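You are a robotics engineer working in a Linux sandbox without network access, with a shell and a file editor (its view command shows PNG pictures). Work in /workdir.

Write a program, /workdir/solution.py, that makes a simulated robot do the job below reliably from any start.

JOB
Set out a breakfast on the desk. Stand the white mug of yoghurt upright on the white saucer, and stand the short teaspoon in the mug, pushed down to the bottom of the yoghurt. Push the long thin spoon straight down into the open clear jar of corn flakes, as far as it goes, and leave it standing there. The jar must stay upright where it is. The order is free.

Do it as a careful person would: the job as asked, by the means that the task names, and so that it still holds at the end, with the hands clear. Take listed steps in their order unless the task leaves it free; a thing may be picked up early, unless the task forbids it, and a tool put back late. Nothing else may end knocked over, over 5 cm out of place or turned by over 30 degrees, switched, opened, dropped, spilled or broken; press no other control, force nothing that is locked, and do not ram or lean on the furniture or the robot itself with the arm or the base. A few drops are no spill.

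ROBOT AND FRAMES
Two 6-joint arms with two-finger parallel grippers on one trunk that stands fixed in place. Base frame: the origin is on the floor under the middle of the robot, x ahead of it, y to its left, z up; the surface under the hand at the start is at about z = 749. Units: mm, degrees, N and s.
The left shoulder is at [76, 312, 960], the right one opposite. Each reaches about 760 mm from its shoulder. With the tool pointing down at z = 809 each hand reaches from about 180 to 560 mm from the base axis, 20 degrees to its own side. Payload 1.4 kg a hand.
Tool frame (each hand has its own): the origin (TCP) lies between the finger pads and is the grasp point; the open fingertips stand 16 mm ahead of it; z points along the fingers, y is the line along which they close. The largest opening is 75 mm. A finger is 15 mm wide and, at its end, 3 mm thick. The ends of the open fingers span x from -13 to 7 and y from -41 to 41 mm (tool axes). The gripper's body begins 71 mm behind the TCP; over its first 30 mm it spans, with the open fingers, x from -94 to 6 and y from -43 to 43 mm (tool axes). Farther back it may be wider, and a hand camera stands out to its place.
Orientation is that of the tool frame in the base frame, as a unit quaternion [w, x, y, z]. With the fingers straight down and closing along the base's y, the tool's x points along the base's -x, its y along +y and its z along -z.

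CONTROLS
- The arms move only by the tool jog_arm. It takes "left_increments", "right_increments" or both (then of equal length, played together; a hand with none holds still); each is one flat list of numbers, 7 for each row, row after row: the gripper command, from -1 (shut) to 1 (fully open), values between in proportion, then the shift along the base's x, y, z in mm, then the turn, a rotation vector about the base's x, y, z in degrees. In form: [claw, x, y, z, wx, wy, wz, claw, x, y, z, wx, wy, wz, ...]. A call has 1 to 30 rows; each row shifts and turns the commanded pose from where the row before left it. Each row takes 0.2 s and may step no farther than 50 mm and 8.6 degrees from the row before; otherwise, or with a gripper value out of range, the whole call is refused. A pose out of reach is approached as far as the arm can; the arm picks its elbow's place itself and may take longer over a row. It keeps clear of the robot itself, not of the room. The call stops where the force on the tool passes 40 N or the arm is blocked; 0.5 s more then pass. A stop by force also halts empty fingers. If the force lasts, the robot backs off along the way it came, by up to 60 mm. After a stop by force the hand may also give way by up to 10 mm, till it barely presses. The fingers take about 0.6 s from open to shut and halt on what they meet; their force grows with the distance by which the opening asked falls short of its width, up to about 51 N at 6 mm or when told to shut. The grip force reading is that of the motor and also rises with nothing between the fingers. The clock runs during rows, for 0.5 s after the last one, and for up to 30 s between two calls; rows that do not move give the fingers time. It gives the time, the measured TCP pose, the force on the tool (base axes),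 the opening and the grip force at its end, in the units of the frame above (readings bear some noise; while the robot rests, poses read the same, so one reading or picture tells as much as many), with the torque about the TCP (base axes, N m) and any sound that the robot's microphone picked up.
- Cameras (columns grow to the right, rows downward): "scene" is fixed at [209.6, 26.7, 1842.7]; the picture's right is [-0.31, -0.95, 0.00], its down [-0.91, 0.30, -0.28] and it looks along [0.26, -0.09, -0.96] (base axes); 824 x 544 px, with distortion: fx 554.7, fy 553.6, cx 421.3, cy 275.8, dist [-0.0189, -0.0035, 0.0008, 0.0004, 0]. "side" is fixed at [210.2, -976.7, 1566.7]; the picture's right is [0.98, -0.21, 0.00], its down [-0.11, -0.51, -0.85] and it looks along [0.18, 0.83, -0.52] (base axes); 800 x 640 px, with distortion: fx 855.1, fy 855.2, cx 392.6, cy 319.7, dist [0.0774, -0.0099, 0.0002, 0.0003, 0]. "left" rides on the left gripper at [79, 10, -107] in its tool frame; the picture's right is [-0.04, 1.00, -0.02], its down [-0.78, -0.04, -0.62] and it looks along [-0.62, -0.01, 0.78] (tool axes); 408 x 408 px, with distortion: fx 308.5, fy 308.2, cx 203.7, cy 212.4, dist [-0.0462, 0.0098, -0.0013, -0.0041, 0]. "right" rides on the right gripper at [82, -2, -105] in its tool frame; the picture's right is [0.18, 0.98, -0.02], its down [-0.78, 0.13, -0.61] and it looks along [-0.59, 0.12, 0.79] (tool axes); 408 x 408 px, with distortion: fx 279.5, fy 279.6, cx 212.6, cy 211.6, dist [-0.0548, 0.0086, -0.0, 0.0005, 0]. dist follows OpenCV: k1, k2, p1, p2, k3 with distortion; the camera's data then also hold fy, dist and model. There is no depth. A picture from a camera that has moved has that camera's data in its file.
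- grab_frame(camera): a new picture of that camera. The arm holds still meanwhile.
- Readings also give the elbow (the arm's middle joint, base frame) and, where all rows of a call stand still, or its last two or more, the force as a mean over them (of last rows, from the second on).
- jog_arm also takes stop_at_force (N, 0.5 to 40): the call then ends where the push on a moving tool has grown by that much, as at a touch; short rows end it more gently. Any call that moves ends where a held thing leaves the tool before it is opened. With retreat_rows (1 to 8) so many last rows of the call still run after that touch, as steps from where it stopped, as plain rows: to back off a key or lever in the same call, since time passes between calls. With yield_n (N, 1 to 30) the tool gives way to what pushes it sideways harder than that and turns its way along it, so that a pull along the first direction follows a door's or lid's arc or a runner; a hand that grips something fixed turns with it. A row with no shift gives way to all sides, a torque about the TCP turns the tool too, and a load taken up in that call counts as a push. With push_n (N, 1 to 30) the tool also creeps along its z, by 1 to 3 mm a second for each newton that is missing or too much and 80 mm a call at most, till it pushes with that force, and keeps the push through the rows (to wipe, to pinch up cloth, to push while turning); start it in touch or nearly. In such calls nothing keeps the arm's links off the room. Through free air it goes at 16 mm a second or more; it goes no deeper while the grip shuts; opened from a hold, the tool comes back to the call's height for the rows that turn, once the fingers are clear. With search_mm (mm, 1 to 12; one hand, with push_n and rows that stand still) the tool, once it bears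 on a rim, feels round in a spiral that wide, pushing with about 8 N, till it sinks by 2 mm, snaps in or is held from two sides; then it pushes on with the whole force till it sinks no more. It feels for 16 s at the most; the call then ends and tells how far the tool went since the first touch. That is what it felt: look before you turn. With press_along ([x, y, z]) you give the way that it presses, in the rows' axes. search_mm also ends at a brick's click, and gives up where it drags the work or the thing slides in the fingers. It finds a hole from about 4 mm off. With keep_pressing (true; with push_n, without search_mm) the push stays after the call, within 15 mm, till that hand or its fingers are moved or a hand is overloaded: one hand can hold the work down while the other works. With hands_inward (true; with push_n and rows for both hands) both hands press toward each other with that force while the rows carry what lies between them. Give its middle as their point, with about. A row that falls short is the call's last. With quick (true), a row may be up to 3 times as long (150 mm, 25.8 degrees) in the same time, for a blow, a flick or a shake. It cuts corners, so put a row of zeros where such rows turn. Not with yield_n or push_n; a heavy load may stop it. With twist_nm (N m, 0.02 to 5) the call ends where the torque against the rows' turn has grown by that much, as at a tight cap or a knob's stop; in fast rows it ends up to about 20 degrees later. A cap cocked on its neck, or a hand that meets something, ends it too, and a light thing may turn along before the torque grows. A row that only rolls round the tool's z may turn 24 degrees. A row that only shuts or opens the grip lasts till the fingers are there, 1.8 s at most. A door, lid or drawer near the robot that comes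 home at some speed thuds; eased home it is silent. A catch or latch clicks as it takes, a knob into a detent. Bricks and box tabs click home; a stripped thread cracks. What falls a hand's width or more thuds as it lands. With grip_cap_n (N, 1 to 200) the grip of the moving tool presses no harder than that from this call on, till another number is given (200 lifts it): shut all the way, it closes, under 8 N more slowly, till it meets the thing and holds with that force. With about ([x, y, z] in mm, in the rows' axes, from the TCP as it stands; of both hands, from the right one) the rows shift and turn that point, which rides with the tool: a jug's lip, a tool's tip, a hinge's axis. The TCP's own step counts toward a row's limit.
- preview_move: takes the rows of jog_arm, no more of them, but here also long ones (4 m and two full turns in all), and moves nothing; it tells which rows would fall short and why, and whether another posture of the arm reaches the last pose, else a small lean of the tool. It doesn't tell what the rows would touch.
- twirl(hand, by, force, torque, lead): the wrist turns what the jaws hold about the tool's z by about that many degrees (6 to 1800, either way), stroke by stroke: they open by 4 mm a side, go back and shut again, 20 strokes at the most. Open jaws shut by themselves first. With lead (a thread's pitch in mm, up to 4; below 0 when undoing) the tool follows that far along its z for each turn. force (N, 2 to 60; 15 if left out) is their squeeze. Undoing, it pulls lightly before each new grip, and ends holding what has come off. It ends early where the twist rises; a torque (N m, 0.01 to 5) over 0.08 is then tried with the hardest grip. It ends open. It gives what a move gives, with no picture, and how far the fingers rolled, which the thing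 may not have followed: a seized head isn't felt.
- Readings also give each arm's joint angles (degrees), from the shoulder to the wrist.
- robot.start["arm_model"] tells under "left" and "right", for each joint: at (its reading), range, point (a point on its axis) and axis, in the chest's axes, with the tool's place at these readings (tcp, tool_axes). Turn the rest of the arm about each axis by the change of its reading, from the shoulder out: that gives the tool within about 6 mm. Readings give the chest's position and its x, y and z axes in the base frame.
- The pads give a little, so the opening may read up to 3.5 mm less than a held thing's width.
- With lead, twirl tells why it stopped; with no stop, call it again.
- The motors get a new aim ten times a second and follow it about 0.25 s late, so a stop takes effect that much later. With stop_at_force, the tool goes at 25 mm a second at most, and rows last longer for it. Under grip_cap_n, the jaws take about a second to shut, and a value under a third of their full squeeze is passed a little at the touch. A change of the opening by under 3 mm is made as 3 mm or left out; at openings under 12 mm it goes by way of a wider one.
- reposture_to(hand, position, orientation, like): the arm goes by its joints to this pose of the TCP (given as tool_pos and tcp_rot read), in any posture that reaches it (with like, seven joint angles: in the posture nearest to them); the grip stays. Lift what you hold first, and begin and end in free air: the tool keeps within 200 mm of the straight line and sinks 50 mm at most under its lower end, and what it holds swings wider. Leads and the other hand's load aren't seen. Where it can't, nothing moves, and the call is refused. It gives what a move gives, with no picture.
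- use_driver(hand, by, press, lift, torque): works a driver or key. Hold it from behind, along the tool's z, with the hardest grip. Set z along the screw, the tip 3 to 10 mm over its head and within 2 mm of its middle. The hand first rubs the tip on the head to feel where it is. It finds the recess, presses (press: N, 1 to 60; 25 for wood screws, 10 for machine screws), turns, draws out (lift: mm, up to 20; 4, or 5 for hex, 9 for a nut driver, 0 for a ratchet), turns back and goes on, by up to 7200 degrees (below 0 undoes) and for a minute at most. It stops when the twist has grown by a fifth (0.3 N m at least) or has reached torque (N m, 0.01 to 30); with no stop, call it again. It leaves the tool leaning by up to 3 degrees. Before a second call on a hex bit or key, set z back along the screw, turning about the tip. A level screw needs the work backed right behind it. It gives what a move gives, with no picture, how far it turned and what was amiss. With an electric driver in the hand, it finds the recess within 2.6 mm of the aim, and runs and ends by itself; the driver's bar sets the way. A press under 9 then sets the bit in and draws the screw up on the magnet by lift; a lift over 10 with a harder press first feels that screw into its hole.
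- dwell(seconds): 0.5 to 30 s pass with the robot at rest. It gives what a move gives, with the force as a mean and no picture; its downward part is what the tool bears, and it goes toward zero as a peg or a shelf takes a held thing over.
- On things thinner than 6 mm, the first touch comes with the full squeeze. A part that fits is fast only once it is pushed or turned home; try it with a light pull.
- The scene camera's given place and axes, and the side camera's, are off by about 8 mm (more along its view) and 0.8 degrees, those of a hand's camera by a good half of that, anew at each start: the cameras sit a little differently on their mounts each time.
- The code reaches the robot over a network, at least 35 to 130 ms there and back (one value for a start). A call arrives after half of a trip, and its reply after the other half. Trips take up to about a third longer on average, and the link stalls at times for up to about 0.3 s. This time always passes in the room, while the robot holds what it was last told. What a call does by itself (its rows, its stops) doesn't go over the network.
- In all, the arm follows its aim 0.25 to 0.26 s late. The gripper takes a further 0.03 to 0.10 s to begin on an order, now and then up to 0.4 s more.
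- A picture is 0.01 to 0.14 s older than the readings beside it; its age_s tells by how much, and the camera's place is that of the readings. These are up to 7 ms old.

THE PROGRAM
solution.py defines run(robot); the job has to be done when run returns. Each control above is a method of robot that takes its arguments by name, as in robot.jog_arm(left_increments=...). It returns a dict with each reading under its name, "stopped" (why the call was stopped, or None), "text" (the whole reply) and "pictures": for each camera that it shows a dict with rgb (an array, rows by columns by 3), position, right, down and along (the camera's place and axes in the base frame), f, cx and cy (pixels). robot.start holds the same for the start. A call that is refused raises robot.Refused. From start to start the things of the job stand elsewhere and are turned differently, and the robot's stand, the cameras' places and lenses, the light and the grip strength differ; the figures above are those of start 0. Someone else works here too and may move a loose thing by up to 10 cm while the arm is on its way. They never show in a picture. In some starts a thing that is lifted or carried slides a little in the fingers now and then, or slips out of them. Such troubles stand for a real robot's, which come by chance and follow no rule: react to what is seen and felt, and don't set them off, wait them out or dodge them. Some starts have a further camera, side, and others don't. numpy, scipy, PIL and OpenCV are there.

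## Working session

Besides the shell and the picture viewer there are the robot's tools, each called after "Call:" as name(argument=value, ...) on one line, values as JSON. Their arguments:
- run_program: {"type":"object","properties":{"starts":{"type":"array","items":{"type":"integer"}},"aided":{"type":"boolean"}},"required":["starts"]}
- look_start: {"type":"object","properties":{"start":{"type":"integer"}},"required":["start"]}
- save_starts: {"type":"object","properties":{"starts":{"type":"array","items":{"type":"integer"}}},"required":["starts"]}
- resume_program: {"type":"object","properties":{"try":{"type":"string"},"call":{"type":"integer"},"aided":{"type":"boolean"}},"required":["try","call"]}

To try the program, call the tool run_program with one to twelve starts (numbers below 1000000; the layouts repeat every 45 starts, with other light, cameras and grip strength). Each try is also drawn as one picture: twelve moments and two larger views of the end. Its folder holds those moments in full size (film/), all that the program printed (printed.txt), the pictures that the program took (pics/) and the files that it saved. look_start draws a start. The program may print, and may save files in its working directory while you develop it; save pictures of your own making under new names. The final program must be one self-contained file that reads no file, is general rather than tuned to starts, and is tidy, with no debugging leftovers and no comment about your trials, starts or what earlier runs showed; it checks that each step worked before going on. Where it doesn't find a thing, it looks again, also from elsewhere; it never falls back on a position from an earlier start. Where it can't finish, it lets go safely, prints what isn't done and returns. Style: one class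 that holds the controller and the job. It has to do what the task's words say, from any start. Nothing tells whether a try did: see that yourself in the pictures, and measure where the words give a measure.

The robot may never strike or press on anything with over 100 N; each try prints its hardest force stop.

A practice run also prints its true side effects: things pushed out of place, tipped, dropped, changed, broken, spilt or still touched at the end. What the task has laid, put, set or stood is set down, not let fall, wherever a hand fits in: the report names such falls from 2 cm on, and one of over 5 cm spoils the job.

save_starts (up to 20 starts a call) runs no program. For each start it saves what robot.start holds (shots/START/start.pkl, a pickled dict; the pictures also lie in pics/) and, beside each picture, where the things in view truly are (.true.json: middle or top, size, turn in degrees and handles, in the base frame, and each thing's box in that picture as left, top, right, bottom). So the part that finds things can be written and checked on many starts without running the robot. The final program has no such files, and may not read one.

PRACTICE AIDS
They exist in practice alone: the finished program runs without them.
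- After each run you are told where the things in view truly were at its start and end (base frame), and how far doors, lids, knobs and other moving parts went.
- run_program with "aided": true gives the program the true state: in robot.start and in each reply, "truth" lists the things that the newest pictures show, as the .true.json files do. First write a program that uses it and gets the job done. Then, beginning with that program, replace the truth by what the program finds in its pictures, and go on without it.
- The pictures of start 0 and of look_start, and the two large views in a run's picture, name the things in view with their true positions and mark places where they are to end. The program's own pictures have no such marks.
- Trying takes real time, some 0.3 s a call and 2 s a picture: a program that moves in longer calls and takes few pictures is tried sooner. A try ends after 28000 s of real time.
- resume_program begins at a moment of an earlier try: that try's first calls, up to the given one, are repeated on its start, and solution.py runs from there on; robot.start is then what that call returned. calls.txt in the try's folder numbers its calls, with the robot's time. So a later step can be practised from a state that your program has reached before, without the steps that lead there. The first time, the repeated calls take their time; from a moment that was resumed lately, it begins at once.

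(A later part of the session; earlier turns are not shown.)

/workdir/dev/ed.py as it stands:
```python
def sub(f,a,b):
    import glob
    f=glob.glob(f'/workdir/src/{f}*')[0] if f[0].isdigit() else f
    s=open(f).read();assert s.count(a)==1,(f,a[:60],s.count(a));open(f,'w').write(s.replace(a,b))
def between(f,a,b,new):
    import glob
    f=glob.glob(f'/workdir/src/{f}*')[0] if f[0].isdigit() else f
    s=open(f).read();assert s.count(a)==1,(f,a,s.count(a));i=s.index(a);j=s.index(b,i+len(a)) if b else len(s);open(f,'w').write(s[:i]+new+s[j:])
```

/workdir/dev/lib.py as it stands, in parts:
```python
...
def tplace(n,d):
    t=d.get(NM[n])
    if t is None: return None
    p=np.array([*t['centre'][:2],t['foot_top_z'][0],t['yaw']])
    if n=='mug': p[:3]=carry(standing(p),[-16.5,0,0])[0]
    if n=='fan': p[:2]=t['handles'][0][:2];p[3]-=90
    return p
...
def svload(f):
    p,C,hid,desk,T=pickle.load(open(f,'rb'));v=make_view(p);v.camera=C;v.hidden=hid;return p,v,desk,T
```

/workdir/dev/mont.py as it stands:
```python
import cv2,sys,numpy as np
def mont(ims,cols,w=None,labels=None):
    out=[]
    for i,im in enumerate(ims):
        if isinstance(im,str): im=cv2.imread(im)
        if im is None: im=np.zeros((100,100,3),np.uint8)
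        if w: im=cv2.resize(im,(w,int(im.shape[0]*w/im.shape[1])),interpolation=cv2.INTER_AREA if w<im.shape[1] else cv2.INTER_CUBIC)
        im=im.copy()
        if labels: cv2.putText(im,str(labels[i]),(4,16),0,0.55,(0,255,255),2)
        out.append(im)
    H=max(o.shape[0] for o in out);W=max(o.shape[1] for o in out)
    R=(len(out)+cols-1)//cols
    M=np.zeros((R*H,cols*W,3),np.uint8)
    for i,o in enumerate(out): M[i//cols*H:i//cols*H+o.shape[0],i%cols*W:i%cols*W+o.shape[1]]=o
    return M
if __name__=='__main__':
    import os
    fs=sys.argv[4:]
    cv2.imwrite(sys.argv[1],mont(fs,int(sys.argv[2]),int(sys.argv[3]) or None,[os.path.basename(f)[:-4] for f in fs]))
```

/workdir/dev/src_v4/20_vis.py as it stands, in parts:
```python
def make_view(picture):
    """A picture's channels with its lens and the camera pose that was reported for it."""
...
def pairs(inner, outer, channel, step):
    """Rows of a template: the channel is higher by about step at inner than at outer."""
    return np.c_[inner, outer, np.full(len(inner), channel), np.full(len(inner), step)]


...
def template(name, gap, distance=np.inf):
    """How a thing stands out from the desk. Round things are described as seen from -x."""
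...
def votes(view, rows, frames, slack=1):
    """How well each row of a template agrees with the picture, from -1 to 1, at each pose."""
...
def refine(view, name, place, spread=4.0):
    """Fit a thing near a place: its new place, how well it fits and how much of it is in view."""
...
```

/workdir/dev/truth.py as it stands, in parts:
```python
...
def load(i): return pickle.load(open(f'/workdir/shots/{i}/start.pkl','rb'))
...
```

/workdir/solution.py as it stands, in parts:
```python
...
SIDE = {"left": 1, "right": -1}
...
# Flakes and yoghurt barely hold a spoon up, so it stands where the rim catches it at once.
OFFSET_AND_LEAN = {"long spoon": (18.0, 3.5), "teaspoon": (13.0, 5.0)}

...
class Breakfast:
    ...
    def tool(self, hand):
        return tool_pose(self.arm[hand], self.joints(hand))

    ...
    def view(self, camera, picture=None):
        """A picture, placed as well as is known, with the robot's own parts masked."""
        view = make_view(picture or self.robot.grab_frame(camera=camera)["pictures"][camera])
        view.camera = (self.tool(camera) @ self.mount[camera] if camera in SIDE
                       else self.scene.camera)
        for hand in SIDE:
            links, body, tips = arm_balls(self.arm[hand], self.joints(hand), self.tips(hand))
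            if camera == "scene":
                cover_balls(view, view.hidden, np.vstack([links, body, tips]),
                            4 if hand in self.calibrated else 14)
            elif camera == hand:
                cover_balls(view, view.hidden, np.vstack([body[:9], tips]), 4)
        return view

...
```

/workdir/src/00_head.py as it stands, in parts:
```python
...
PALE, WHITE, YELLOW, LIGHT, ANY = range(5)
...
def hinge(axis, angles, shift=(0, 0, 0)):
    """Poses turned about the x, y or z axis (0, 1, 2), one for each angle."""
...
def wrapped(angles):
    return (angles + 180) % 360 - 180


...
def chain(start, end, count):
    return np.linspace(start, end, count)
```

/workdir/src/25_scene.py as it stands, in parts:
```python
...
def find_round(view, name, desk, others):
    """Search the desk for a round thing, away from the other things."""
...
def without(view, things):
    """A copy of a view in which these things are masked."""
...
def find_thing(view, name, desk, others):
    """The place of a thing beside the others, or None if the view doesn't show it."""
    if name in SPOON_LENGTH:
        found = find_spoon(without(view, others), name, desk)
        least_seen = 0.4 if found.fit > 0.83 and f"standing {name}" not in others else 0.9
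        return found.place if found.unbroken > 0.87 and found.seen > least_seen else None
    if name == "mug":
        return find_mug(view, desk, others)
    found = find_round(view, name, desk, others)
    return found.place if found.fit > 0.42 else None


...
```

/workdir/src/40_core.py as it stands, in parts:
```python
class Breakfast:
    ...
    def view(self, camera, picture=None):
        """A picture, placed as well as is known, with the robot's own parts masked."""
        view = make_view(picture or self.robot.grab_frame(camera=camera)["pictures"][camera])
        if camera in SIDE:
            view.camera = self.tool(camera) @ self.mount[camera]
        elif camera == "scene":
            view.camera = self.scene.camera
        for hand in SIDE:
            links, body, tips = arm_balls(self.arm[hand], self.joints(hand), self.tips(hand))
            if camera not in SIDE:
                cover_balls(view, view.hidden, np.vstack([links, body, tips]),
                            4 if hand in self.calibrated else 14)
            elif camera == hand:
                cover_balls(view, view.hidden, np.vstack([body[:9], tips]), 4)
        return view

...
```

```bash
cd /workdir/dev; export OMP_NUM_THREADS=1 OPENBLAS_NUM_THREADS=1
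cat > e.py <<'E'
from ed import *
sub('25','''    found = find_round(view, name, desk, others)
    return found.place if found.fit > 0.42 else None
''','''    if name == "jar" and "lid" in others:
        view = without(view, {"lid": others["lid"]})
    found = find_round(view, name, desk, others)
    return found.place if (found.score > 0.55 if name == "jar" else found.fit > 0.42) else None
''')
E
python3 e.py
cat > v8.py <<'E'
from lib import *
O=pickle.load(open('v4.pkl','rb'));yaws=np.arange(-180,180,2.0);D=[]
def feats(v,p):
    F=hinge(2,yaws,p[:3]);line=chain((45,0,76),(63,0,73),5);s=np.array([0,1,0])
    return [votes(v,template('handle',0),F)]+[np.stack([votes(v,pairs(line,line+k*d*s,c,st),F) for k in (-1,1)]) for d,c,st in ((15,WHITE,.4),(11,WHITE,.4),(11,ANY,.1),(14,ANY,.1))]
for i,desk,T,R,th,hid in O:
    v=make_view(TR.load(i)['pictures']['scene']);v.hidden=hid
    if 'mug' in T: D.append((i,T['mug'][3],feats(v,T['mug'])))
for f in sorted(glob.glob('sv/*.pkl')):
    p,v,desk,T=svload(f)
    if 'diner mug' in T:
        m=tplace('mug',T);on=m[2]-desk[2]>5;D.append((f[3:-4]+'S'*int(on),m[3],feats(v,refine(v,'mug from above' if on else 'mug',m,3).place)))
pickle.dump(D,open('v8.pkl','wb'))
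E
python3 v8.py
cat > v9.py <<'E'
from lib import *
D=pickle.load(open('v8.pkl','rb'));yaws=np.arange(-180,180,2.0);N=lambda x:np.nan_to_num(x,nan=.1)
for nm,f in dict(cur=lambda F:N(F[0]).mean(1),minw=lambda F:N(F[1]).min(0).mean(1)/3+N(F[0][:,10:]).mean(1)*2/3,
   minall=lambda F:N(F[1]).min(0).mean(1)/3+np.minimum(N(F[0][:,10:20]),N(F[0][:,20:])).mean(1)*2/3,
   minw2=lambda F:N(F[2]).min(0).mean(1)/2+N(F[0][:,10:]).mean(1)/2,
   minmin=lambda F:N(F[1]).min((0,2))/3+N(F[0][:,10:]).mean(1)*2/3,
   minmin2=lambda F:N(F[1]).min((0,2))/3+N(F[0]).mean(1)*2/3).items():
    o=[]
    for i,t,F in D:
        s=f(F);s=sum(np.roll(s,k) for k in range(-3,4))/7;e=abs(wrapped(yaws-t));o.append((round(float(s[e<12].max()-s[e>30].max()),2),i))
    print(nm,sorted(o,key=lambda x:x[0])[:9])
E
python3 v9.py
```

```text
cur [(0.0, 1059), (0.02, 1014), (0.09, 1008), (0.1, 1024), (0.1, 1053), (0.13, 37), (0.14, 1047), (0.14, '000_24_0'), (0.14, '000_37_0')]
minw [(-0.0, 1059), (0.06, 1014), (0.08, 1008), (0.11, 1053), (0.13, 1051), (0.13, '014_1_44'), (0.14, '014_1_4'), (0.14, '014_1_87'), (0.15, 1)]
minall [(-0.04, 1059), (0.04, 1014), (0.05, 1008), (0.09, 1053), (0.13, 1051), (0.14, '014_1_44'), (0.15, 1047), (0.15, '014_1_4'), (0.15, '014_1_87')]
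minw2 [(0.02, 1059), (0.07, 1008), (0.11, 1014), (0.12, 1053), (0.13, '014_1_4'), (0.13, '014_1_44'), (0.13, '014_1_87'), (0.14, 1051), (0.15, 1)]
minmin [(-0.03, 1014), (-0.01, 1059), (0.04, 1008), (0.04, '014_1_44'), (0.04, '014_1_87'), (0.05, '014_1_4'), (0.06, '000_1_0'), (0.07, '000_29_0'), (0.08, 1)]
minmin2 [(-0.01, 1014), (-0.01, 1059), (0.08, 1008), (0.1, '014_1_87'), (0.11, '000_29_0'), (0.11, '014_1_4'), (0.11, '014_1_44'), (0.13, '000_1_0'), (0.14, 29)]
```

```bash
cd /workdir/dev; cat > e.py <<'E'
from ed import *
sub('00','"teaspoon": (13.0, 5.0)','"teaspoon": (14.0, 5.0)')
sub('40','''        if camera in SIDE:
            view.camera = self.tool(camera) @ self.mount[camera]
        elif camera == "scene":
            view.camera = self.scene.camera
''','''        view.camera = self.tool(camera) @ self.mount[camera] if camera in SIDE else self.scene.camera
''')
sub('40','            if camera not in SIDE:\n','            if camera == "scene":\n')
E
python3 e.py; cd ..; cat src/*.py dev/tail.py > solution.py; python3 -c "import solution"; cat dev/judge.py dev/brief.py; df -h /workdir | tail -1
```

```text
from lib import *
for nm,L in logs(sys.argv[1]):
    TT=truth(L[0][1]);J0=TT['corn flakes jar']['centre']
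    for k,r,st in L[1:]: TT.update(truth(r))
    m,s,j=(tplace(n,TT) for n in('mug','saucer','jar'));t,l=TT['teaspoon'],TT['soda spoon']
    f=lambda t,h:f"r{length(t['centre'][:2]-h[:2]):.0f} f{t['foot_top_z'][0]-h[2]:.0f} t{t['tilt']-90}"
    print(nm,f"mug {length((m-s)[:2]):.1f} z{m[2]-s[2]:.0f} t{TT['diner mug']['tilt']} | tea",f(t,m),'| long',f(l,j),f'| jar {length(j[:2]-J0[:2]):.0f} | {st["reply"]["time"]:.0f}s')
import sys,re,glob
for a in [b for a in sys.argv[1:] for b in ([a] if ':' in a else [a+':'+d.split('start')[1] for d in sorted(glob.glob(f'/workdir/runs/{int(a):03d}_start*'))])]:
    run,st,*rng=a.split(':');lo,hi=(map(int,rng) if rng else (0,9999))
    out=[];n=0
    for l in open(glob.glob(f'/workdir/runs/{int(run):03d}_start{st}')[0]+'/log.txt'):
        m=re.match(r'\[(\d+) \d+s\] +(.*)',l)
        if not m:
            if not l.startswith('Taking') and lo<=n<=hi and l.strip() and '^^' not in l: out.append('\n'+l.strip()[:110])
            continue
        n,t=int(m[1]),re.sub(r' +',' ',m[2]).replace('[ ','[').replace(' ]',']').replace('.0,',',').replace('.0]',']')
        if not lo<=n<=hi: continue
        w=t.replace('long spoon','long').split()
        if w[0]=='plan': out.append(f'\n{n} {w[1][:3]} {w[2][0].upper()}{"" if w[3]=="True" else "~"}{float(w[4]):.0f} z{w[7][1:-1]} '+(w[8][1:]+'/'+w[10].rstrip(']') if w[1]!='mug' else ''))
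        elif w[0] in('down','shut','bottom','touch'): out.append(f'{w[0]}={float(w[1]):.1f}')
        elif w[0]=='truth' and w[1]!='scene': out.append(f't{w[6]}')
        elif w[0]=='close': out.append(f'cl{w[-2]}')
        elif w[0]=='TROUBLE': out.append(f'!{n} '+re.sub(r'stopped in row \d+ \(\w+ hand\): the ','',t[8:]).replace('; the commanded pose is now the measured one','')[:60])
        elif w[0] not in('step','survey','confirm','truth','mug'): out.append(t[:80])
        elif w[0]=='mug' and float(w[-1])<60: out.append('off'+w[-1])
    print('==',a,' '.join(out))
/dev/vda        252G  5.9G   76G   8% /
```

Call:
run_program(starts=[28,38,40,41,43,44,1005,1029,1053,1059], aided=true)

```text
start 28: the program ran to its end; ended at 509 s after 273 calls; force stops 0; side effects: none; picture: runs/031_start28/film.png
truly, at the start (base frame, mm): diner mug middle [649.0, -353.0, 802.0], turned 84.0 degrees; saucer middle [498.0, -309.0, 766.0], turned 165.0 degrees; teaspoon middle [368.0, -140.0, 757.0], turned 80.0 degrees; soda spoon middle [361.0, -5.0, 757.0], turned -20.0 degrees; corn flakes jar middle [518.0, -134.0, 830.0], turned 89.0 degrees; dial middle [421.0, -467.0, 803.0], turned to 0.0 degrees (shut 0.0, open 355.0); kitchen timer middle [421.0, -467.0, 772.0], turned -56.0 degrees; desk fan speed dial middle [517.0, 146.0, 802.0], turned to 0.0 degrees (shut 0.0, open 120.0); desk fan middle [582.0, 121.0, 954.0], turned -111.0 degrees; desk fan vanes middle [543.0, 136.0, 1020.0], turned to 0.0 degrees (shut 0.0, open 180.0); desk drawer middle [416.0, -69.0, 647.0], slid to 0.0 (shut 0.0, open 300.0); corn flakes jar cap middle [677.0, -121.0, 763.0], turned -149.0 degrees
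truly, at the end (base frame, mm): diner mug middle [489.0, -301.0, 811.0], turned 148.0 degrees; saucer middle [498.0, -309.0, 766.0], turned 165.0 degrees; teaspoon middle [477.0, -320.0, 845.0], turned 22.0 degrees; soda spoon middle [498.0, -116.0, 866.0], turned -41.0 degrees; corn flakes jar middle [518.0, -134.0, 830.0], turned 89.0 degrees; dial middle [421.0, -467.0, 803.0], turned to 0.0 degrees (shut 0.0, open 355.0); kitchen timer middle [421.0, -467.0, 772.0], turned -56.0 degrees; desk fan vanes middle [543.0, 136.0, 1020.0], turned to 0.0 degrees (shut 0.0, open 180.0); desk fan speed dial middle [517.0, 146.0, 802.0], turned to 0.0 degrees (shut 0.0, open 120.0); desk fan middle [582.0, 121.0, 954.0], turned -111.0 degrees; sales ledger middle [460.0, -794.0, 1007.0], turned 179.0 degrees; permit file drawer middle [347.0, -766.0, 797.0], slid to -0.0 (shut 0.0, open 360.0)
truly, parts that move: dial turns from 0 (shut) to 355 (open) degrees: 0 at the start, 0 to 0 on the way, 0 at the end; desk fan speed dial turns from 0 (shut) to 120 (open) degrees: 0 at the start, 0 to 0 on the way, 0 at the end; desk fan vanes turns from 0 (shut) to 180 (open) degrees: 0 at the start, 0 to 0 on the way, 0 at the end; desk drawer slides from 0 (shut) to 300 (open) mm: 0 at the start, 0 to 0 on the way, 0 at the end; first aid cabinet door turns from 0 (shut) to 105 (open) degrees: 0 at the start, 0 to 0 on the way, 0 at the end; permit file drawer slides from 0 (shut) to 360 (open) mm: -0 at the start, -0 to -0 on the way, -0 at the end

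start 38: the program ran to its end; ended at 542 s after 316 calls; force stops 0; side effects: none; picture: runs/031_start38/film.png
truly, at the start (base frame, mm): diner mug middle [457.0, -663.0, 800.0], turned 40.0 degrees; saucer middle [290.0, -428.0, 764.0], turned -44.0 degrees; teaspoon middle [298.0, -259.0, 756.0], turned 178.0 degrees; soda spoon middle [454.0, -157.0, 756.0], turned -120.0 degrees; corn flakes jar middle [468.0, -388.0, 828.0], turned -44.0 degrees; dial middle [84.0, -590.0, 801.0], turned to 0.0 degrees (shut 0.0, open 355.0); kitchen timer middle [84.0, -590.0, 771.0], turned -105.0 degrees; permit file drawer middle [-100.0, -873.0, 795.0], slid to 0.0 (shut 0.0, open 360.0); desk drawer middle [350.0, -337.0, 645.0], slid to 0.0 (shut 0.0, open 300.0); sales ledger middle [38.0, -990.0, 1006.0], turned 143.0 degrees; corn flakes jar cap middle [584.0, -445.0, 761.0], turned -170.0 degrees
truly, at the end (base frame, mm): diner mug middle [301.0, -415.0, 809.0], turned 51.0 degrees; saucer middle [290.0, -428.0, 764.0], turned -44.0 degrees; teaspoon middle [283.0, -399.0, 845.0], turned -69.0 degrees; soda spoon middle [442.0, -393.0, 865.0], turned 10.0 degrees; corn flakes jar middle [468.0, -388.0, 828.0], turned -44.0 degrees; desk fan vanes middle [612.0, -190.0, 1019.0], turned to 0.0 degrees (shut 0.0, open 180.0)
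truly, parts that move: dial turns from 0 (shut) to 355 (open) degrees: 0 at the start, 0 to 0 on the way, 0 at the end; permit file drawer slides from 0 (shut) to 360 (open) mm: 0 at the start, 0 to 0 on the way, 0 at the end; desk drawer slides from 0 (shut) to 300 (open) mm: 0 at the start, 0 to 0 on the way, 0 at the end; desk fan vanes turns from 0 (shut) to 180 (open) degrees: 0 at the start, 0 to 0 on the way, 0 at the end; desk fan speed dial turns from 0 (shut) to 120 (open) degrees: 0 at the start, 0 to 0 on the way, 0 at the end; first aid cabinet door turns from 0 (shut) to 105 (open) degrees: 0 at the start, 0 to 0 on the way, 0 at the end

start 40: the program ran to its end; ended at 438 s after 248 calls; force stops 0; side effects: none; picture: runs/031_start40/film.png
truly, at the start (base frame, mm): diner mug middle [727.0, -204.0, 800.0], turned 22.0 degrees; saucer middle [579.0, -180.0, 764.0], turned 14.0 degrees; teaspoon middle [403.0, -61.0, 755.0], turned 108.0 degrees; soda spoon middle [389.0, 191.0, 755.0], turned -72.0 degrees; corn flakes jar middle [630.0, 33.0, 828.0], turned 43.0 degrees; dial middle [482.0, -316.0, 801.0], turned to 0.0 degrees (shut 0.0, open 355.0); kitchen timer middle [482.0, -316.0, 770.0], turned -146.0 degrees; desk fan speed dial middle [653.0, 286.0, 800.0], turned to 0.0 degrees (shut 0.0, open 120.0); desk fan vanes middle [677.0, 270.0, 1018.0], turned to 0.0 degrees (shut 0.0, open 180.0); desk fan middle [712.0, 247.0, 952.0], turned -124.0 degrees; desk drawer middle [488.0, -29.0, 645.0], slid to 0.0 (shut 0.0, open 300.0); permit file drawer middle [422.0, -726.0, 795.0], slid to 0.0 (shut 0.0, open 360.0)
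truly, at the end (base frame, mm): diner mug middle [591.0, -164.0, 809.0], turned 41.0 degrees; saucer middle [579.0, -180.0, 764.0], turned 14.0 degrees; teaspoon middle [552.0, -178.0, 843.0], turned 13.0 degrees; soda spoon middle [605.0, 46.0, 865.0], turned -28.0 degrees; corn flakes jar middle [630.0, 33.0, 828.0], turned 43.0 degrees; dial middle [482.0, -316.0, 801.0], turned to 0.0 degrees (shut 0.0, open 355.0); kitchen timer middle [482.0, -316.0, 770.0], turned -146.0 degrees; desk fan vanes middle [677.0, 270.0, 1018.0], turned to 0.0 degrees (shut 0.0, open 180.0)
truly, parts that move: dial turns from 0 (shut) to 355 (open) degrees: 0 at the start, 0 to 0 on the way, 0 at the end; desk fan speed dial turns from 0 (shut) to 120 (open) degrees: 0 at the start, 0 to 0 on the way, 0 at the end; desk fan vanes turns from 0 (shut) to 180 (open) degrees: 0 at the start, 0 to 0 on the way, 0 at the end; desk drawer slides from 0 (shut) to 300 (open) mm: 0 at the start, 0 to 0 on the way, 0 at the end; permit file drawer slides from 0 (shut) to 360 (open) mm: 0 at the start, 0 to 0 on the way, 0 at the end; first aid cabinet door turns from 0 (shut) to 105 (open) degrees: 0 at the start, 0 to 0 on the way, 0 at the end

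start 41: the program ran to its end; ended at 445 s after 239 calls; force stops 0; side effects: none; picture: runs/031_start41/film.png
truly, at the start (base frame, mm): diner mug middle [683.0, -105.0, 788.0], turned 84.0 degrees; saucer middle [490.0, -123.0, 752.0], turned -160.0 degrees; teaspoon middle [349.0, -52.0, 744.0], turned -86.0 degrees; soda spoon middle [360.0, 209.0, 744.0], turned -80.0 degrees; corn flakes jar middle [502.0, 39.0, 816.0], turned -172.0 degrees; dial middle [413.0, -361.0, 789.0], turned to 0.0 degrees (shut 0.0, open 355.0); kitchen timer middle [413.0, -361.0, 759.0], turned -37.0 degrees; desk fan speed dial middle [523.0, 336.0, 789.0], turned to 0.0 degrees (shut 0.0, open 120.0); desk fan vanes middle [544.0, 316.0, 1006.0], turned to 0.0 degrees (shut 0.0, open 180.0); desk fan middle [574.0, 287.0, 941.0], turned -134.0 degrees; desk drawer middle [478.0, 7.0, 633.0], slid to 0.0 (shut 0.0, open 300.0); permit file drawer middle [501.0, -693.0, 783.0], slid to 0.0 (shut 0.0, open 360.0); corn flakes jar cap middle [659.0, 89.0, 749.0], turned 168.0 degrees
truly, at the end (base frame, mm): diner mug middle [478.0, -122.0, 797.0], turned 177.0 degrees; saucer middle [490.0, -123.0, 752.0], turned -160.0 degrees; teaspoon middle [467.0, -123.0, 832.0], turned 2.0 degrees; soda spoon middle [480.0, 52.0, 852.0], turned -30.0 degrees; corn flakes jar middle [502.0, 39.0, 816.0], turned -172.0 degrees; desk fan vanes middle [544.0, 316.0, 1006.0], turned to 0.0 degrees (shut 0.0, open 180.0); dial middle [413.0, -361.0, 789.0], turned to 0.0 degrees (shut 0.0, open 355.0); kitchen timer middle [413.0, -361.0, 759.0], turned -37.0 degrees; desk fan speed dial middle [523.0, 336.0, 789.0], turned to 0.0 degrees (shut 0.0, open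 120.0); desk fan middle [574.0, 287.0, 941.0], turned -134.0 degrees
truly, parts that move: dial turns from 0 (shut) to 355 (open) degrees: 0 at the start, 0 to 0 on the way, 0 at the end; desk fan speed dial turns from 0 (shut) to 120 (open) degrees: 0 at the start, 0 to 0 on the way, 0 at the end; desk fan vanes turns from 0 (shut) to 180 (open) degrees: 0 at the start, 0 to 0 on the way, 0 at the end; desk drawer slides from 0 (shut) to 300 (open) mm: 0 at the start, 0 to 0 on the way, 0 at the end; permit file drawer slides from 0 (shut) to 360 (open) mm: 0 at the start, 0 to 0 on the way, 0 at the end; first aid cabinet door turns from 0 (shut) to 105 (open) degrees: 0 at the start, 0 to 0 on the way, 0 at the end

start 43: the program ran to its end; ended at 829 s after 461 calls; force stops 0; side effects: none; picture: runs/031_start43/film.png
truly, at the start (base frame, mm): diner mug middle [697.0, -72.0, 802.0], turned -88.0 degrees; saucer middle [479.0, -183.0, 766.0], turned -49.0 degrees; teaspoon middle [350.0, -46.0, 758.0], turned -19.0 degrees; soda spoon middle [346.0, 210.0, 758.0], turned -102.0 degrees; corn flakes jar middle [459.0, 126.0, 830.0], turned -9.0 degrees; dial middle [324.0, -241.0, 803.0], turned to 0.0 degrees (shut 0.0, open 355.0); kitchen timer middle [324.0, -241.0, 773.0], turned -110.0 degrees; desk fan speed dial middle [503.0, 347.0, 803.0], turned to 0.0 degrees (shut 0.0, open 120.0); desk fan vanes middle [529.0, 334.0, 1021.0], turned to 0.0 degrees (shut 0.0, open 180.0); desk fan middle [565.0, 315.0, 955.0], turned -118.0 degrees; permit file drawer middle [357.0, -628.0, 797.0], slid to 0.0 (shut 0.0, open 360.0); sales ledger middle [457.0, -651.0, 1008.0], turned -7.0 degrees; desk drawer middle [434.0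, 68.0, 647.0], slid to 0.0 (shut 0.0, open 300.0); corn flakes jar cap middle [621.0, 113.0, 763.0], turned 159.0 degrees
truly, at the end (base frame, mm): diner mug middle [473.0, -199.0, 811.0], turned -117.0 degrees; saucer middle [479.0, -183.0, 766.0], turned -49.0 degrees; teaspoon middle [459.0, -170.0, 845.0], turned -19.0 degrees; soda spoon middle [442.0, 107.0, 866.0], turned 49.0 degrees; corn flakes jar middle [459.0, 126.0, 830.0], turned -9.0 degrees; dial middle [324.0, -241.0, 803.0], turned to 0.0 degrees (shut 0.0, open 355.0); desk fan vanes middle [529.0, 334.0, 1021.0], turned to 0.0 degrees (shut 0.0, open 180.0); kitchen timer middle [324.0, -241.0, 773.0], turned -110.0 degrees; desk fan speed dial middle [503.0, 347.0, 803.0], turned to 0.0 degrees (shut 0.0, open 120.0); desk fan middle [565.0, 315.0, 955.0], turned -118.0 degrees; sales ledger middle [457.0, -651.0, 1008.0], turned -7.0 degrees; permit file drawer middle [357.0, -628.0, 797.0], slid to 0.0 (shut 0.0, open 360.0)
truly, parts that move: dial turns from 0 (shut) to 355 (open) degrees: 0 at the start, 0 to 0 on the way, 0 at the end; desk fan speed dial turns from 0 (shut) to 120 (open) degrees: 0 at the start, 0 to 0 on the way, 0 at the end; desk fan vanes turns from 0 (shut) to 180 (open) degrees: 0 at the start, 0 to 0 on the way, 0 at the end; permit file drawer slides from 0 (shut) to 360 (open) mm: 0 at the start, 0 to 0 on the way, 0 at the end; desk drawer slides from 0 (shut) to 300 (open) mm: 0 at the start, 0 to 0 on the way, 0 at the end; first aid cabinet door turns from 0 (shut) to 105 (open) degrees: 0 at the start, 0 to 0 on the way, 0 at the end

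start 44: the program ran to its end; ended at 523 s after 271 calls; force stops 0; side effects: none; picture: runs/031_start44/film.png
truly, at the start (base frame, mm): diner mug middle [661.0, -294.0, 798.0], turned -121.0 degrees; saucer middle [482.0, -161.0, 761.0], turned -175.0 degrees; teaspoon middle [344.0, -149.0, 753.0], turned 80.0 degrees; soda spoon middle [445.0, 63.0, 753.0], turned -77.0 degrees; corn flakes jar middle [547.0, 16.0, 826.0], turned 79.0 degrees; dial middle [362.0, -351.0, 798.0], turned to 0.0 degrees (shut 0.0, open 355.0); kitchen timer middle [362.0, -351.0, 768.0], turned -107.0 degrees; desk fan speed dial middle [552.0, 293.0, 798.0], turned to 0.0 degrees (shut 0.0, open 120.0); desk fan vanes middle [577.0, 280.0, 1016.0], turned to 0.0 degrees (shut 0.0, open 180.0); desk fan middle [614.0, 260.0, 950.0], turned -118.0 degrees; permit file drawer middle [393.0, -667.0, 792.0], slid to 0.0 (shut 0.0, open 360.0); desk drawer middle [413.0, 33.0, 643.0], slid to 0.0 (shut 0.0, open 300.0); sales ledger middle [519.0, -654.0, 1003.0], turned 178.0 degrees; corn flakes jar cap middle [669.0, 4.0, 759.0], turned -162.0 degrees
truly, at the end (base frame, mm): diner mug middle [489.0, -176.0, 807.0], turned -83.0 degrees; saucer middle [482.0, -161.0, 761.0], turned -175.0 degrees; teaspoon middle [461.0, -152.0, 840.0], turned -16.0 degrees; soda spoon middle [525.0, 6.0, 861.0], turned 27.0 degrees; corn flakes jar middle [547.0, 16.0, 826.0], turned 79.0 degrees; desk fan vanes middle [577.0, 280.0, 1016.0], turned to 0.0 degrees (shut 0.0, open 180.0); dial middle [362.0, -351.0, 798.0], turned to 0.0 degrees (shut 0.0, open 355.0); kitchen timer middle [362.0, -351.0, 768.0], turned -107.0 degrees; desk fan speed dial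 middle [552.0, 293.0, 798.0], turned to 0.0 degrees (shut 0.0, open 120.0); desk fan middle [614.0, 260.0, 950.0], turned -118.0 degrees
truly, parts that move: dial turns from 0 (shut) to 355 (open) degrees: 0 at the start, 0 to 0 on the way, 0 at the end; desk fan speed dial turns from 0 (shut) to 120 (open) degrees: 0 at the start, 0 to 0 on the way, 0 at the end; desk fan vanes turns from 0 (shut) to 180 (open) degrees: 0 at the start, 0 to 0 on the way, 0 at the end; permit file drawer slides from 0 (shut) to 360 (open) mm: 0 at the start, 0 to 0 on the way, 0 at the end; desk drawer slides from 0 (shut) to 300 (open) mm: 0 at the start, 0 to 0 on the way, 0 at the end; first aid cabinet door turns from 0 (shut) to 105 (open) degrees: 0 at the start, 0 to 0 on the way, 0 at the end

start 1005: the program ran to its end; ended at 441 s after 237 calls; force stops 0; side effects: none; picture: runs/031_start1005/film.png
truly, at the start (base frame, mm): diner mug middle [660.0, -268.0, 807.0], turned -118.0 degrees; saucer middle [512.0, -290.0, 771.0], turned 161.0 degrees; teaspoon middle [334.0, -239.0, 762.0], turned -5.0 degrees; soda spoon middle [378.0, 42.0, 762.0], turned -71.0 degrees; corn flakes jar middle [562.0, -121.0, 835.0], turned 2.0 degrees; dial middle [289.0, -465.0, 808.0], turned to 0.0 degrees (shut 0.0, open 355.0); kitchen timer middle [289.0, -465.0, 777.0], turned -102.0 degrees; desk fan speed dial middle [593.0, 108.0, 807.0], turned to 0.0 degrees (shut 0.0, open 120.0); desk fan middle [649.0, 151.0, 959.0], turned -52.0 degrees; desk fan vanes middle [616.0, 126.0, 1025.0], turned to 0.0 degrees (shut 0.0, open 180.0); desk drawer middle [428.0, -83.0, 652.0], slid to 0.0 (shut 0.0, open 300.0); corn flakes jar cap middle [688.0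, -126.0, 768.0], turned 162.0 degrees
truly, at the end (base frame, mm): diner mug middle [496.0, -288.0, 816.0], turned 171.0 degrees; saucer middle [512.0, -290.0, 771.0], turned 161.0 degrees; teaspoon middle [486.0, -281.0, 851.0], turned -23.0 degrees; soda spoon middle [539.0, -132.0, 871.0], turned 19.0 degrees; corn flakes jar middle [562.0, -121.0, 835.0], turned 2.0 degrees; dial middle [289.0, -465.0, 808.0], turned to 0.0 degrees (shut 0.0, open 355.0); kitchen timer middle [289.0, -465.0, 777.0], turned -102.0 degrees; desk fan vanes middle [616.0, 126.0, 1025.0], turned to 0.0 degrees (shut 0.0, open 180.0)
truly, parts that move: dial turns from 0 (shut) to 355 (open) degrees: 0 at the start, 0 to 0 on the way, 0 at the end; desk fan speed dial turns from 0 (shut) to 120 (open) degrees: 0 at the start, 0 to 0 on the way, 0 at the end; desk fan vanes turns from 0 (shut) to 180 (open) degrees: 0 at the start, 0 to 0 on the way, 0 at the end; desk drawer slides from 0 (shut) to 300 (open) mm: 0 at the start, 0 to 0 on the way, 0 at the end

start 1029: the program ran to its end; ended at 497 s after 273 calls; force stops 1, the hardest at 50 N; side effects: none; picture: runs/031_start1029/film.png
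truly, at the start (base frame, mm): diner mug middle [696.0, -212.0, 798.0], turned -169.0 degrees; saucer middle [489.0, -134.0, 762.0], turned -89.0 degrees; teaspoon middle [361.0, -67.0, 754.0], turned -75.0 degrees; soda spoon middle [332.0, 112.0, 754.0], turned -59.0 degrees; corn flakes jar middle [505.0, 37.0, 826.0], turned -113.0 degrees; dial middle [452.0, -300.0, 799.0], turned to 0.0 degrees (shut 0.0, open 355.0); kitchen timer middle [452.0, -300.0, 768.0], turned -86.0 degrees; desk fan speed dial middle [463.0, 395.0, 798.0], turned to 0.0 degrees (shut 0.0, open 120.0); desk fan middle [514.0, 348.0, 951.0], turned -133.0 degrees; desk fan vanes middle [483.0, 376.0, 1016.0], turned to 0.0 degrees (shut 0.0, open 180.0); desk drawer middle [452.0, 1.0, 643.0], slid to 0.0 (shut 0.0, open 300.0); corn flakes jar cap middle [650.0, 96.0, 759.0], turned -152.0 degrees; permit file drawer middle [511.0, -697.0, 793.0], slid to 0.0 (shut 0.0, open 360.0)
truly, at the end (base frame, mm): diner mug middle [491.0, -151.0, 807.0], turned -94.0 degrees; saucer middle [489.0, -134.0, 762.0], turned -89.0 degrees; teaspoon middle [465.0, -135.0, 842.0], turned 2.0 degrees; soda spoon middle [479.0, 24.0, 863.0], turned 31.0 degrees; corn flakes jar middle [505.0, 37.0, 826.0], turned -112.0 degrees; desk fan vanes middle [483.0, 376.0, 1016.0], turned to 0.0 degrees (shut 0.0, open 180.0); desk fan middle [514.0, 348.0, 951.0], turned -133.0 degrees; dial middle [452.0, -300.0, 799.0], turned to 0.0 degrees (shut 0.0, open 355.0); desk fan speed dial middle [463.0, 395.0, 798.0], turned to 0.0 degrees (shut 0.0, open 120.0); kitchen timer middle [452.0, -300.0, 768.0], turned -86.0 degrees
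truly, parts that move: dial turns from 0 (shut) to 355 (open) degrees: 0 at the start, 0 to 0 on the way, 0 at the end; desk fan speed dial turns from 0 (shut) to 120 (open) degrees: 0 at the start, 0 to 0 on the way, 0 at the end; desk fan vanes turns from 0 (shut) to 180 (open) degrees: 0 at the start, 0 to 0 on the way, 0 at the end; desk drawer slides from 0 (shut) to 300 (open) mm: 0 at the start, 0 to 0 on the way, 0 at the end; permit file drawer slides from 0 (shut) to 360 (open) mm: 0 at the start, 0 to 0 on the way, 0 at the end

start 1053: the program ran to its end; ended at 484 s after 279 calls; force stops 0; side effects: none; picture: runs/031_start1053/film.png
truly, at the start (base frame, mm): diner mug middle [737.0, -239.0, 791.0], turned -16.0 degrees; saucer middle [514.0, -172.0, 755.0], turned -8.0 degrees; teaspoon middle [394.0, -172.0, 747.0], turned -76.0 degrees; soda spoon middle [354.0, 38.0, 747.0], turned -79.0 degrees; corn flakes jar middle [544.0, -28.0, 819.0], turned -19.0 degrees; dial middle [371.0, -371.0, 792.0], turned to 0.0 degrees (shut 0.0, open 355.0); kitchen timer middle [371.0, -371.0, 761.0], turned -47.0 degrees; desk fan speed dial middle [628.0, 213.0, 791.0], turned to 0.0 degrees (shut 0.0, open 120.0); desk fan middle [665.0, 273.0, 944.0], turned -32.0 degrees; desk fan vanes middle [643.0, 238.0, 1009.0], turned to 0.0 degrees (shut 0.0, open 180.0); desk drawer middle [455.0, 4.0, 636.0], slid to 0.0 (shut 0.0, open 300.0); permit file drawer middle [447.0, -696.0, 786.0], slid to 0.0 (shut 0.0, open 360.0); sales ledger middle [578.0, -666.0, 997.0], turned -179.0 degrees
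truly, at the end (base frame, mm): diner mug middle [534.0, -167.0, 800.0], turned 18.0 degrees; saucer middle [514.0, -172.0, 755.0], turned -8.0 degrees; teaspoon middle [491.0, -175.0, 835.0], turned 7.0 degrees; soda spoon middle [524.0, -9.0, 856.0], turned -40.0 degrees; corn flakes jar middle [544.0, -28.0, 819.0], turned -19.0 degrees; dial middle [371.0, -371.0, 792.0], turned to 0.0 degrees (shut 0.0, open 355.0); kitchen timer middle [371.0, -371.0, 761.0], turned -47.0 degrees; desk fan vanes middle [643.0, 238.0, 1009.0], turned to 0.0 degrees (shut 0.0, open 180.0); sales ledger middle [578.0, -666.0, 997.0], turned -179.0 degrees; desk fan middle [665.0, 273.0, 944.0], turned -32.0 degrees
truly, parts that move: dial turns from 0 (shut) to 355 (open) degrees: 0 at the start, 0 to 0 on the way, 0 at the end; desk fan speed dial turns from 0 (shut) to 120 (open) degrees: 0 at the start, 0 to 0 on the way, 0 at the end; desk fan vanes turns from 0 (shut) to 180 (open) degrees: 0 at the start, 0 to 0 on the way, 0 at the end; desk drawer slides from 0 (shut) to 300 (open) mm: 0 at the start, 0 to 0 on the way, 0 at the end; permit file drawer slides from 0 (shut) to 360 (open) mm: 0 at the start, 0 to 0 on the way, 0 at the end; first aid cabinet door turns from 0 (shut) to 105 (open) degrees: 0 at the start, 0 to 0 on the way, 0 at the end

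start 1059: the program ran to its end; ended at 449 s after 249 calls; force stops 0; side effects: none; picture: runs/031_start1059/film.png
truly, at the start (base frame, mm): diner mug middle [726.0, -250.0, 806.0], turned 4.0 degrees; saucer middle [536.0, -196.0, 769.0], turned -178.0 degrees; teaspoon middle [432.0, -224.0, 761.0], turned -105.0 degrees; soda spoon middle [325.0, -83.0, 761.0], turned 88.0 degrees; corn flakes jar middle [593.0, -5.0, 834.0], turned -77.0 degrees; dial middle [398.0, -416.0, 806.0], turned to 0.0 degrees (shut 0.0, open 355.0); kitchen timer middle [398.0, -416.0, 776.0], turned -79.0 degrees; desk fan speed dial middle [553.0, 218.0, 806.0], turned to 0.0 degrees (shut 0.0, open 120.0); desk fan middle [613.0, 254.0, 958.0], turned -58.0 degrees; desk fan vanes middle [578.0, 233.0, 1024.0], turned to 0.0 degrees (shut 0.0, open 180.0); desk drawer middle [443.0, -21.0, 651.0], slid to 0.0 (shut 0.0, open 300.0); permit file drawer middle [440.0, -722.0, 800.0], slid to 0.0 (shut 0.0, open 360.0); corn flakes jar cap middle [720.0, -18.0, 767.0], turned -136.0 degrees
truly, at the end (base frame, mm): diner mug middle [550.0, -188.0, 815.0], turned 32.0 degrees; saucer middle [536.0, -196.0, 769.0], turned -178.0 degrees; teaspoon middle [511.0, -209.0, 850.0], turned 29.0 degrees; soda spoon middle [569.0, -16.0, 870.0], turned 31.0 degrees; corn flakes jar middle [593.0, -5.0, 834.0], turned -77.0 degrees; desk fan vanes middle [578.0, 233.0, 1024.0], turned to 0.0 degrees (shut 0.0, open 180.0); desk fan middle [613.0, 254.0, 958.0], turned -58.0 degrees; desk fan speed dial middle [553.0, 218.0, 806.0], turned to 0.0 degrees (shut 0.0, open 120.0)
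truly, parts that move: dial turns from 0 (shut) to 355 (open) degrees: 0 at the start, 0 to 0 on the way, 0 at the end; desk fan speed dial turns from 0 (shut) to 120 (open) degrees: 0 at the start, 0 to 0 on the way, 0 at the end; desk fan vanes turns from 0 (shut) to 180 (open) degrees: 0 at the start, 0 to 0 on the way, 0 at the end; desk drawer slides from 0 (shut) to 300 (open) mm: 0 at the start, 0 to 0 on the way, 0 at the end; permit file drawer slides from 0 (shut) to 360 (open) mm: 0 at the start, 0 to 0 on the way, 0 at the end; first aid cabinet door turns from 0 (shut) to 105 (open) degrees: 0 at the start, 0 to 0 on the way, 0 at the end
```

```bash
cd /workdir/dev; export OMP_NUM_THREADS=1 OPENBLAS_NUM_THREADS=1; python3 judge.py '031*'; python3 brief.py 31
```

```text
031_1005 mug 0.7 z9 t0 | tea r28 f7 t10 | long r25 f4 t9 | jar 0 | 441s
031_1029 mug 3.2 z9 t0 | tea r27 f7 t11 | long r29 f4 t5 | jar 0 | 497s
031_1053 mug 4.3 z9 t0 | tea r27 f7 t10 | long r28 f4 t6 | jar 0 | 484s
031_1059 mug 0.7 z9 t0 | tea r28 f7 t10 | long r26 f4 t8 | jar 0 | 449s
031_28 mug 5.0 z9 t0 | tea r28 f7 t11 | long r27 f4 t7 | jar 0 | 509s
031_38 mug 0.6 z9 t0 | tea r30 f7 t6 | long r26 f4 t8 | jar 0 | 542s
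031_40 mug 5.2 z9 t0 | tea r27 f7 t12 | long r28 f4 t5 | jar 0 | 438s
031_41 mug 4.5 z9 t0 | tea r27 f7 t11 | long r26 f4 t9 | jar 0 | 445s
031_43 mug 2.0 z9 t0 | tea r26 f7 t16 | long r25 f4 t10 | jar 0 | 829s
031_44 mug 5.2 z9 t0 | tea r27 f7 t15 | long r24 f4 t10 | jar 0 | 523s
== 31:1005 
3 lon R15 z1. -65./16. 
26 lon R~22 z1. 12./18. cl0.1 !32 the long spoon is no longer where it was 
35 lon R26 z1. -84./18. cl0.92 down=0.5 shut=10.8 t1 t95 touch=6.5 bottom=2.8 t96 
90 mug R26 z0.8  cl0.46 down=1.4 shut=5.9 t1 !107 held thing left the tool 
111 mug R21 z0.8  cl0.57 down=1.6 shut=6.6 t0 t2 bottom=0.9 t1 off1.46 
153 tea R~21 z1. 6.6/17. cl0.86 down=1.8 shut=10.8 t0 t1 bottom=1.3 t0 off1.42 
187 tea R28 z1. -51.5/18. cl0.98 down=1.1 shut=10.8 t1 t95 touch=3.3 bottom=2.5 t95 off1.92
== 31:1029 
3 lon L16 z0.9 -79.3/17.4 
24 lon L16 z0.9 -79.3/17.4 
45 lon L16 z0.9 -79.3/17.4 cl0.9 !57 force on the tool passed its limit at 50 N (the readings are 
60 lon L15 z0.9 -79.3/17.4 cl0.89 down=-0.5 shut=10.6 t2 t95 touch=1.6 bottom=0.2 t94 
119 mug R~11 z0.6  
140 mug R~12 z0.6  cl0.5 down=0.1 shut=9.7 t1 t1 bottom=-0.3 t1 
189 mug R29 z0.9  cl0.61 down=0.2 shut=5.8 t2 t3 bottom=-3.8 t3 off6.44 
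228 tea R28 z1. -51.5/18. cl0.97 down=1.6 shut=11.0 t1 t94 touch=3.2 bottom=2.2 t94 off11.32
== 31:1053 
3 lon R15 z1. -65./16. 
24 lon L~20 z1. -73.9/17. 
44 lon L~22 z1. -73.9/17. cl0.9 down=0.6 shut=10.7 t0 t1 bottom=-0.6 t1 
83 lon L27 z1. -84./18. cl0.96 down=0.3 shut=10.9 t0 t93 touch=3.5 bottom=2.4 t94 
137 mug R~15 z0.5  cl0.46 down=-0.3 shut=13.3 t15 t15 bottom=8.7 t16 
185 mug R29 z0.9  cl0.42 down=-3.8 shut=7.6 t4 t5 bottom=-9.1 t6 off3.9 
233 tea R28 z1. -51.5/18. cl0.92 down=2.3 shut=10.9 t1 t95 touch=0.2 bottom=-0.2 t95 off4.29
== 31:1059 
3 lon R25 z1. -84./18. 
23 lon R28 z1. -84./18. cl0.98 down=-0.1 shut=10.9 t1 t95 touch=0.0 bottom=-0.4 t96 
81 mug R~17 z0.6  cl0.43 !86 the mug is no longer where it was 
88 mug R~17 z0.6  cl0.44 down=1.6 shut=8.1 t1 !109 held thing left the tool 
115 mug R26 z0.8  cl0.36 down=-1.2 shut=4.5 t4 t4 bottom=15.3 t0 off3.12 
163 tea R~17 z1. 25.5/16. cl0.79 down=1.2 shut=21.8 t1 t1 bottom=0.3 t1 off3.01 
199 tea R28 z1. -51.5/18. cl0.96 down=-0.0 shut=10.9 t1 t95 touch=-1.3 bottom=-2.2 t95 off2.98
== 31:28 
3 lon L~18 z1. -25.9/17. 
25 lon L~20 z1. -25.9/17. cl0.84 down=3.3 shut=10.8 t1 t1 bottom=2.4 t0 
62 lon L27 z1. -84./18. cl0.87 down=3.1 shut=11.0 t1 t93 touch=3.2 bottom=2.0 t94 
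120 mug R23 z0.8  
141 mug R26 z0.8  cl0.45 down=0.3 shut=8.2 t1 !157 held thing left the tool 
164 mug R26 z0.8  cl0.51 down=1.7 shut=5.5 t1 !183 held thing left the tool 
188 mug R29 z0.9  cl0.59 down=0.6 shut=5.8 t1 t2 bottom=9.3 t1 off3.94 
229 tea R28 z1. -51.5/18. cl0.91 down=2.0 shut=11.0 t1 t97 touch=3.2 bottom=2.5 t97 off4.69
== 31:38 
4 lon R~1 z0.8 55.2/16.7 
27 lon R~1 z0.8 55.2/16.7 cl0.78 down=0.3 shut=10.8 t1 t1 bottom=-0.7 t0 
65 lon R28 z1. -84./18. cl0.98 down=3.7 shut=10.9 t0 !84 held thing left the tool 
88 lon R~20 z1. -36./18. cl0.96 down=4.0 shut=10.9 t0 t1 bottom=0.8 t1 
122 lon R28 z1. -84./18. cl0.12 !127 the long spoon is no longer where it was 
129 lon R25 z1. -84./18. cl0.98 down=0.7 shut=10.9 t0 t95 touch=-1.8 bottom=-2.6 t96 
184 mug R26 z0.8  cl0.53 down=1.1 shut=8.7 t1 t1 bottom=-3.0 t0 off3.64 
232 tea R~20 z1. -19.5/18. cl0.95 down=0.2 shut=10.9 t0 t1 bottom=-0.8 t1 off3.45 
267 tea R26 z0.9 -54.8/19.5 cl0.91 down=0.4 shut=10.9 t0 t95 touch=-2.5 bottom=-2.4 t94 off3.11
== 31:40 
3 lon L25 z1. -84./18. 
23 lon L28 z1. -84./18. cl0.72 down=-0.0 shut=11.0 t1 t94 touch=-2.5 bottom=-4.6 t93 
81 mug R~14 z0.6  
102 mug R~17 z0.6  cl0.43 down=-4.3 shut=10.7 t1 t0 bottom=-6.2 t1 
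158 mug R30 z1.  cl0.54 down=-0.9 shut=8.1 t0 t0 bottom=-1.3 t1 off6.87 
200 tea R28 z1. -51.5/18. cl0.95 down=0.3 shut=11.0 t1 t95 touch=-0.7 bottom=-2.7 t96 off6.71
== 31:41 
3 lon L24 z0.9 -87.3/19.5 
26 lon L26 z0.9 -87.3/19.5 cl0.96 down=-1.6 shut=10.8 t2 t96 touch=-3.4 bottom=-4.0 t97 
83 mug R~14 z0.6  
106 mug R~17 z0.6  cl0.6 down=1.4 shut=7.4 t1 t1 bottom=1.2 t0 
149 mug R29 z0.9  cl0.53 down=0.2 shut=4.1 t2 t2 bottom=-2.2 t2 off4.34 
191 tea R28 z1. -51.5/18. cl0.91 down=1.4 shut=10.8 t1 t96 touch=0.3 bottom=-0.7 t96 off4.35
== 31:43 
3 lon L~14 z0.8 47.8/20.5 
27 lon L~17 z0.8 47.8/20.5 cl0.84 down=-1.1 shut=10.9 t1 t1 bottom=-2.2 t0 
65 lon L24 z0.8 -92.5/20.6 cl0.11 !69 the long spoon is no longer where it was 
71 lon L6 z0.7 -95./20.6 cl0.94 down=5.2 !82 the long spoon is not in the fingers 
87 lon L4 z0.7 -95./20.6 cl0.94 down=5.8 !99 the long spoon is not in the fingers 
104 mug R~12 z0.5  
124 mug R~15 z0.5  cl0.46 down=0.1 shut=12.7 t3 !143 held thing left the tool 
148 mug R~17 z0.6  cl0.63 down=0.1 shut=9.2 t1 t1 bottom=-2.2 t2 
189 mug R29 z0.9  cl0.48 down=-0.1 shut=8.4 t1 t1 bottom=-2.4 t1 off0.57 
233 tea R22 z1. -51.5/18. cl0.86 down=2.7 shut=10.9 t1 t97 touch=4.0 bottom=3.4 t98 off0.69 
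278 lon L8 z0.7 -95./20.6 cl0.94 down=7.1 !290 the long spoon is not in the fingers off0.76 
295 lon L6 z0.7 -95./20.6 cl0.92 down=7.2 !308 the long spoon is not in the fingers off0.78 
313 lon L5 z0.7 -95./20.6 cl0.94 down=6.5 !325 the long spoon is not in the fingers off0.77 
330 lon L3 z0.7 -95./20.6 cl0.92 down=6.8 !342 the long spoon is not in the fingers off0.65 
347 lon L2 z0.7 -95./20.6 cl0.86 down=7.2 !359 the long spoon is not in the fingers off0.88 
364 lon R~1 z0.8 -58.3/16.7 cl0.98 down=0.6 shut=10.6 t0 t0 bottom=3.5 t0 off0.72 
402 lon R26 z1. -84./18. cl0.98 down=1.2 shut=10.9 t0 t94 touch=2.2 bottom=-0.3 t95 off0.91
== 31:44 
3 lon L~10 z1. -73.9/17. 
26 lon L~11 z1. -73.9/17. 
48 lon L~14 z0.9 -44.9/17.4 cl0.81 down=2.3 shut=10.8 t0 !66 held thing left the tool 
71 lon L~22 z1. -71./16. cl0.87 down=3.0 shut=10.8 !87 held thing left the tool 
92 lon L~20 z1. -71./16. cl0.32 !97 the long spoon is no longer where it was 
99 mug R23 z0.8  
119 mug R26 z0.8  cl0.52 down=-5.9 shut=7.2 t1 t1 bottom=-3.7 t2 off7.04 
164 tea R16 z1. -51.5/18. cl0.88 down=2.6 shut=10.8 t0 t95 touch=3.7 bottom=3.3 t95 off6.96 
210 lon R28 z1. -84./18. cl0.98 down=1.8 shut=10.8 t0 t95 touch=2.5 bottom=1.9 t95 off7.15
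```

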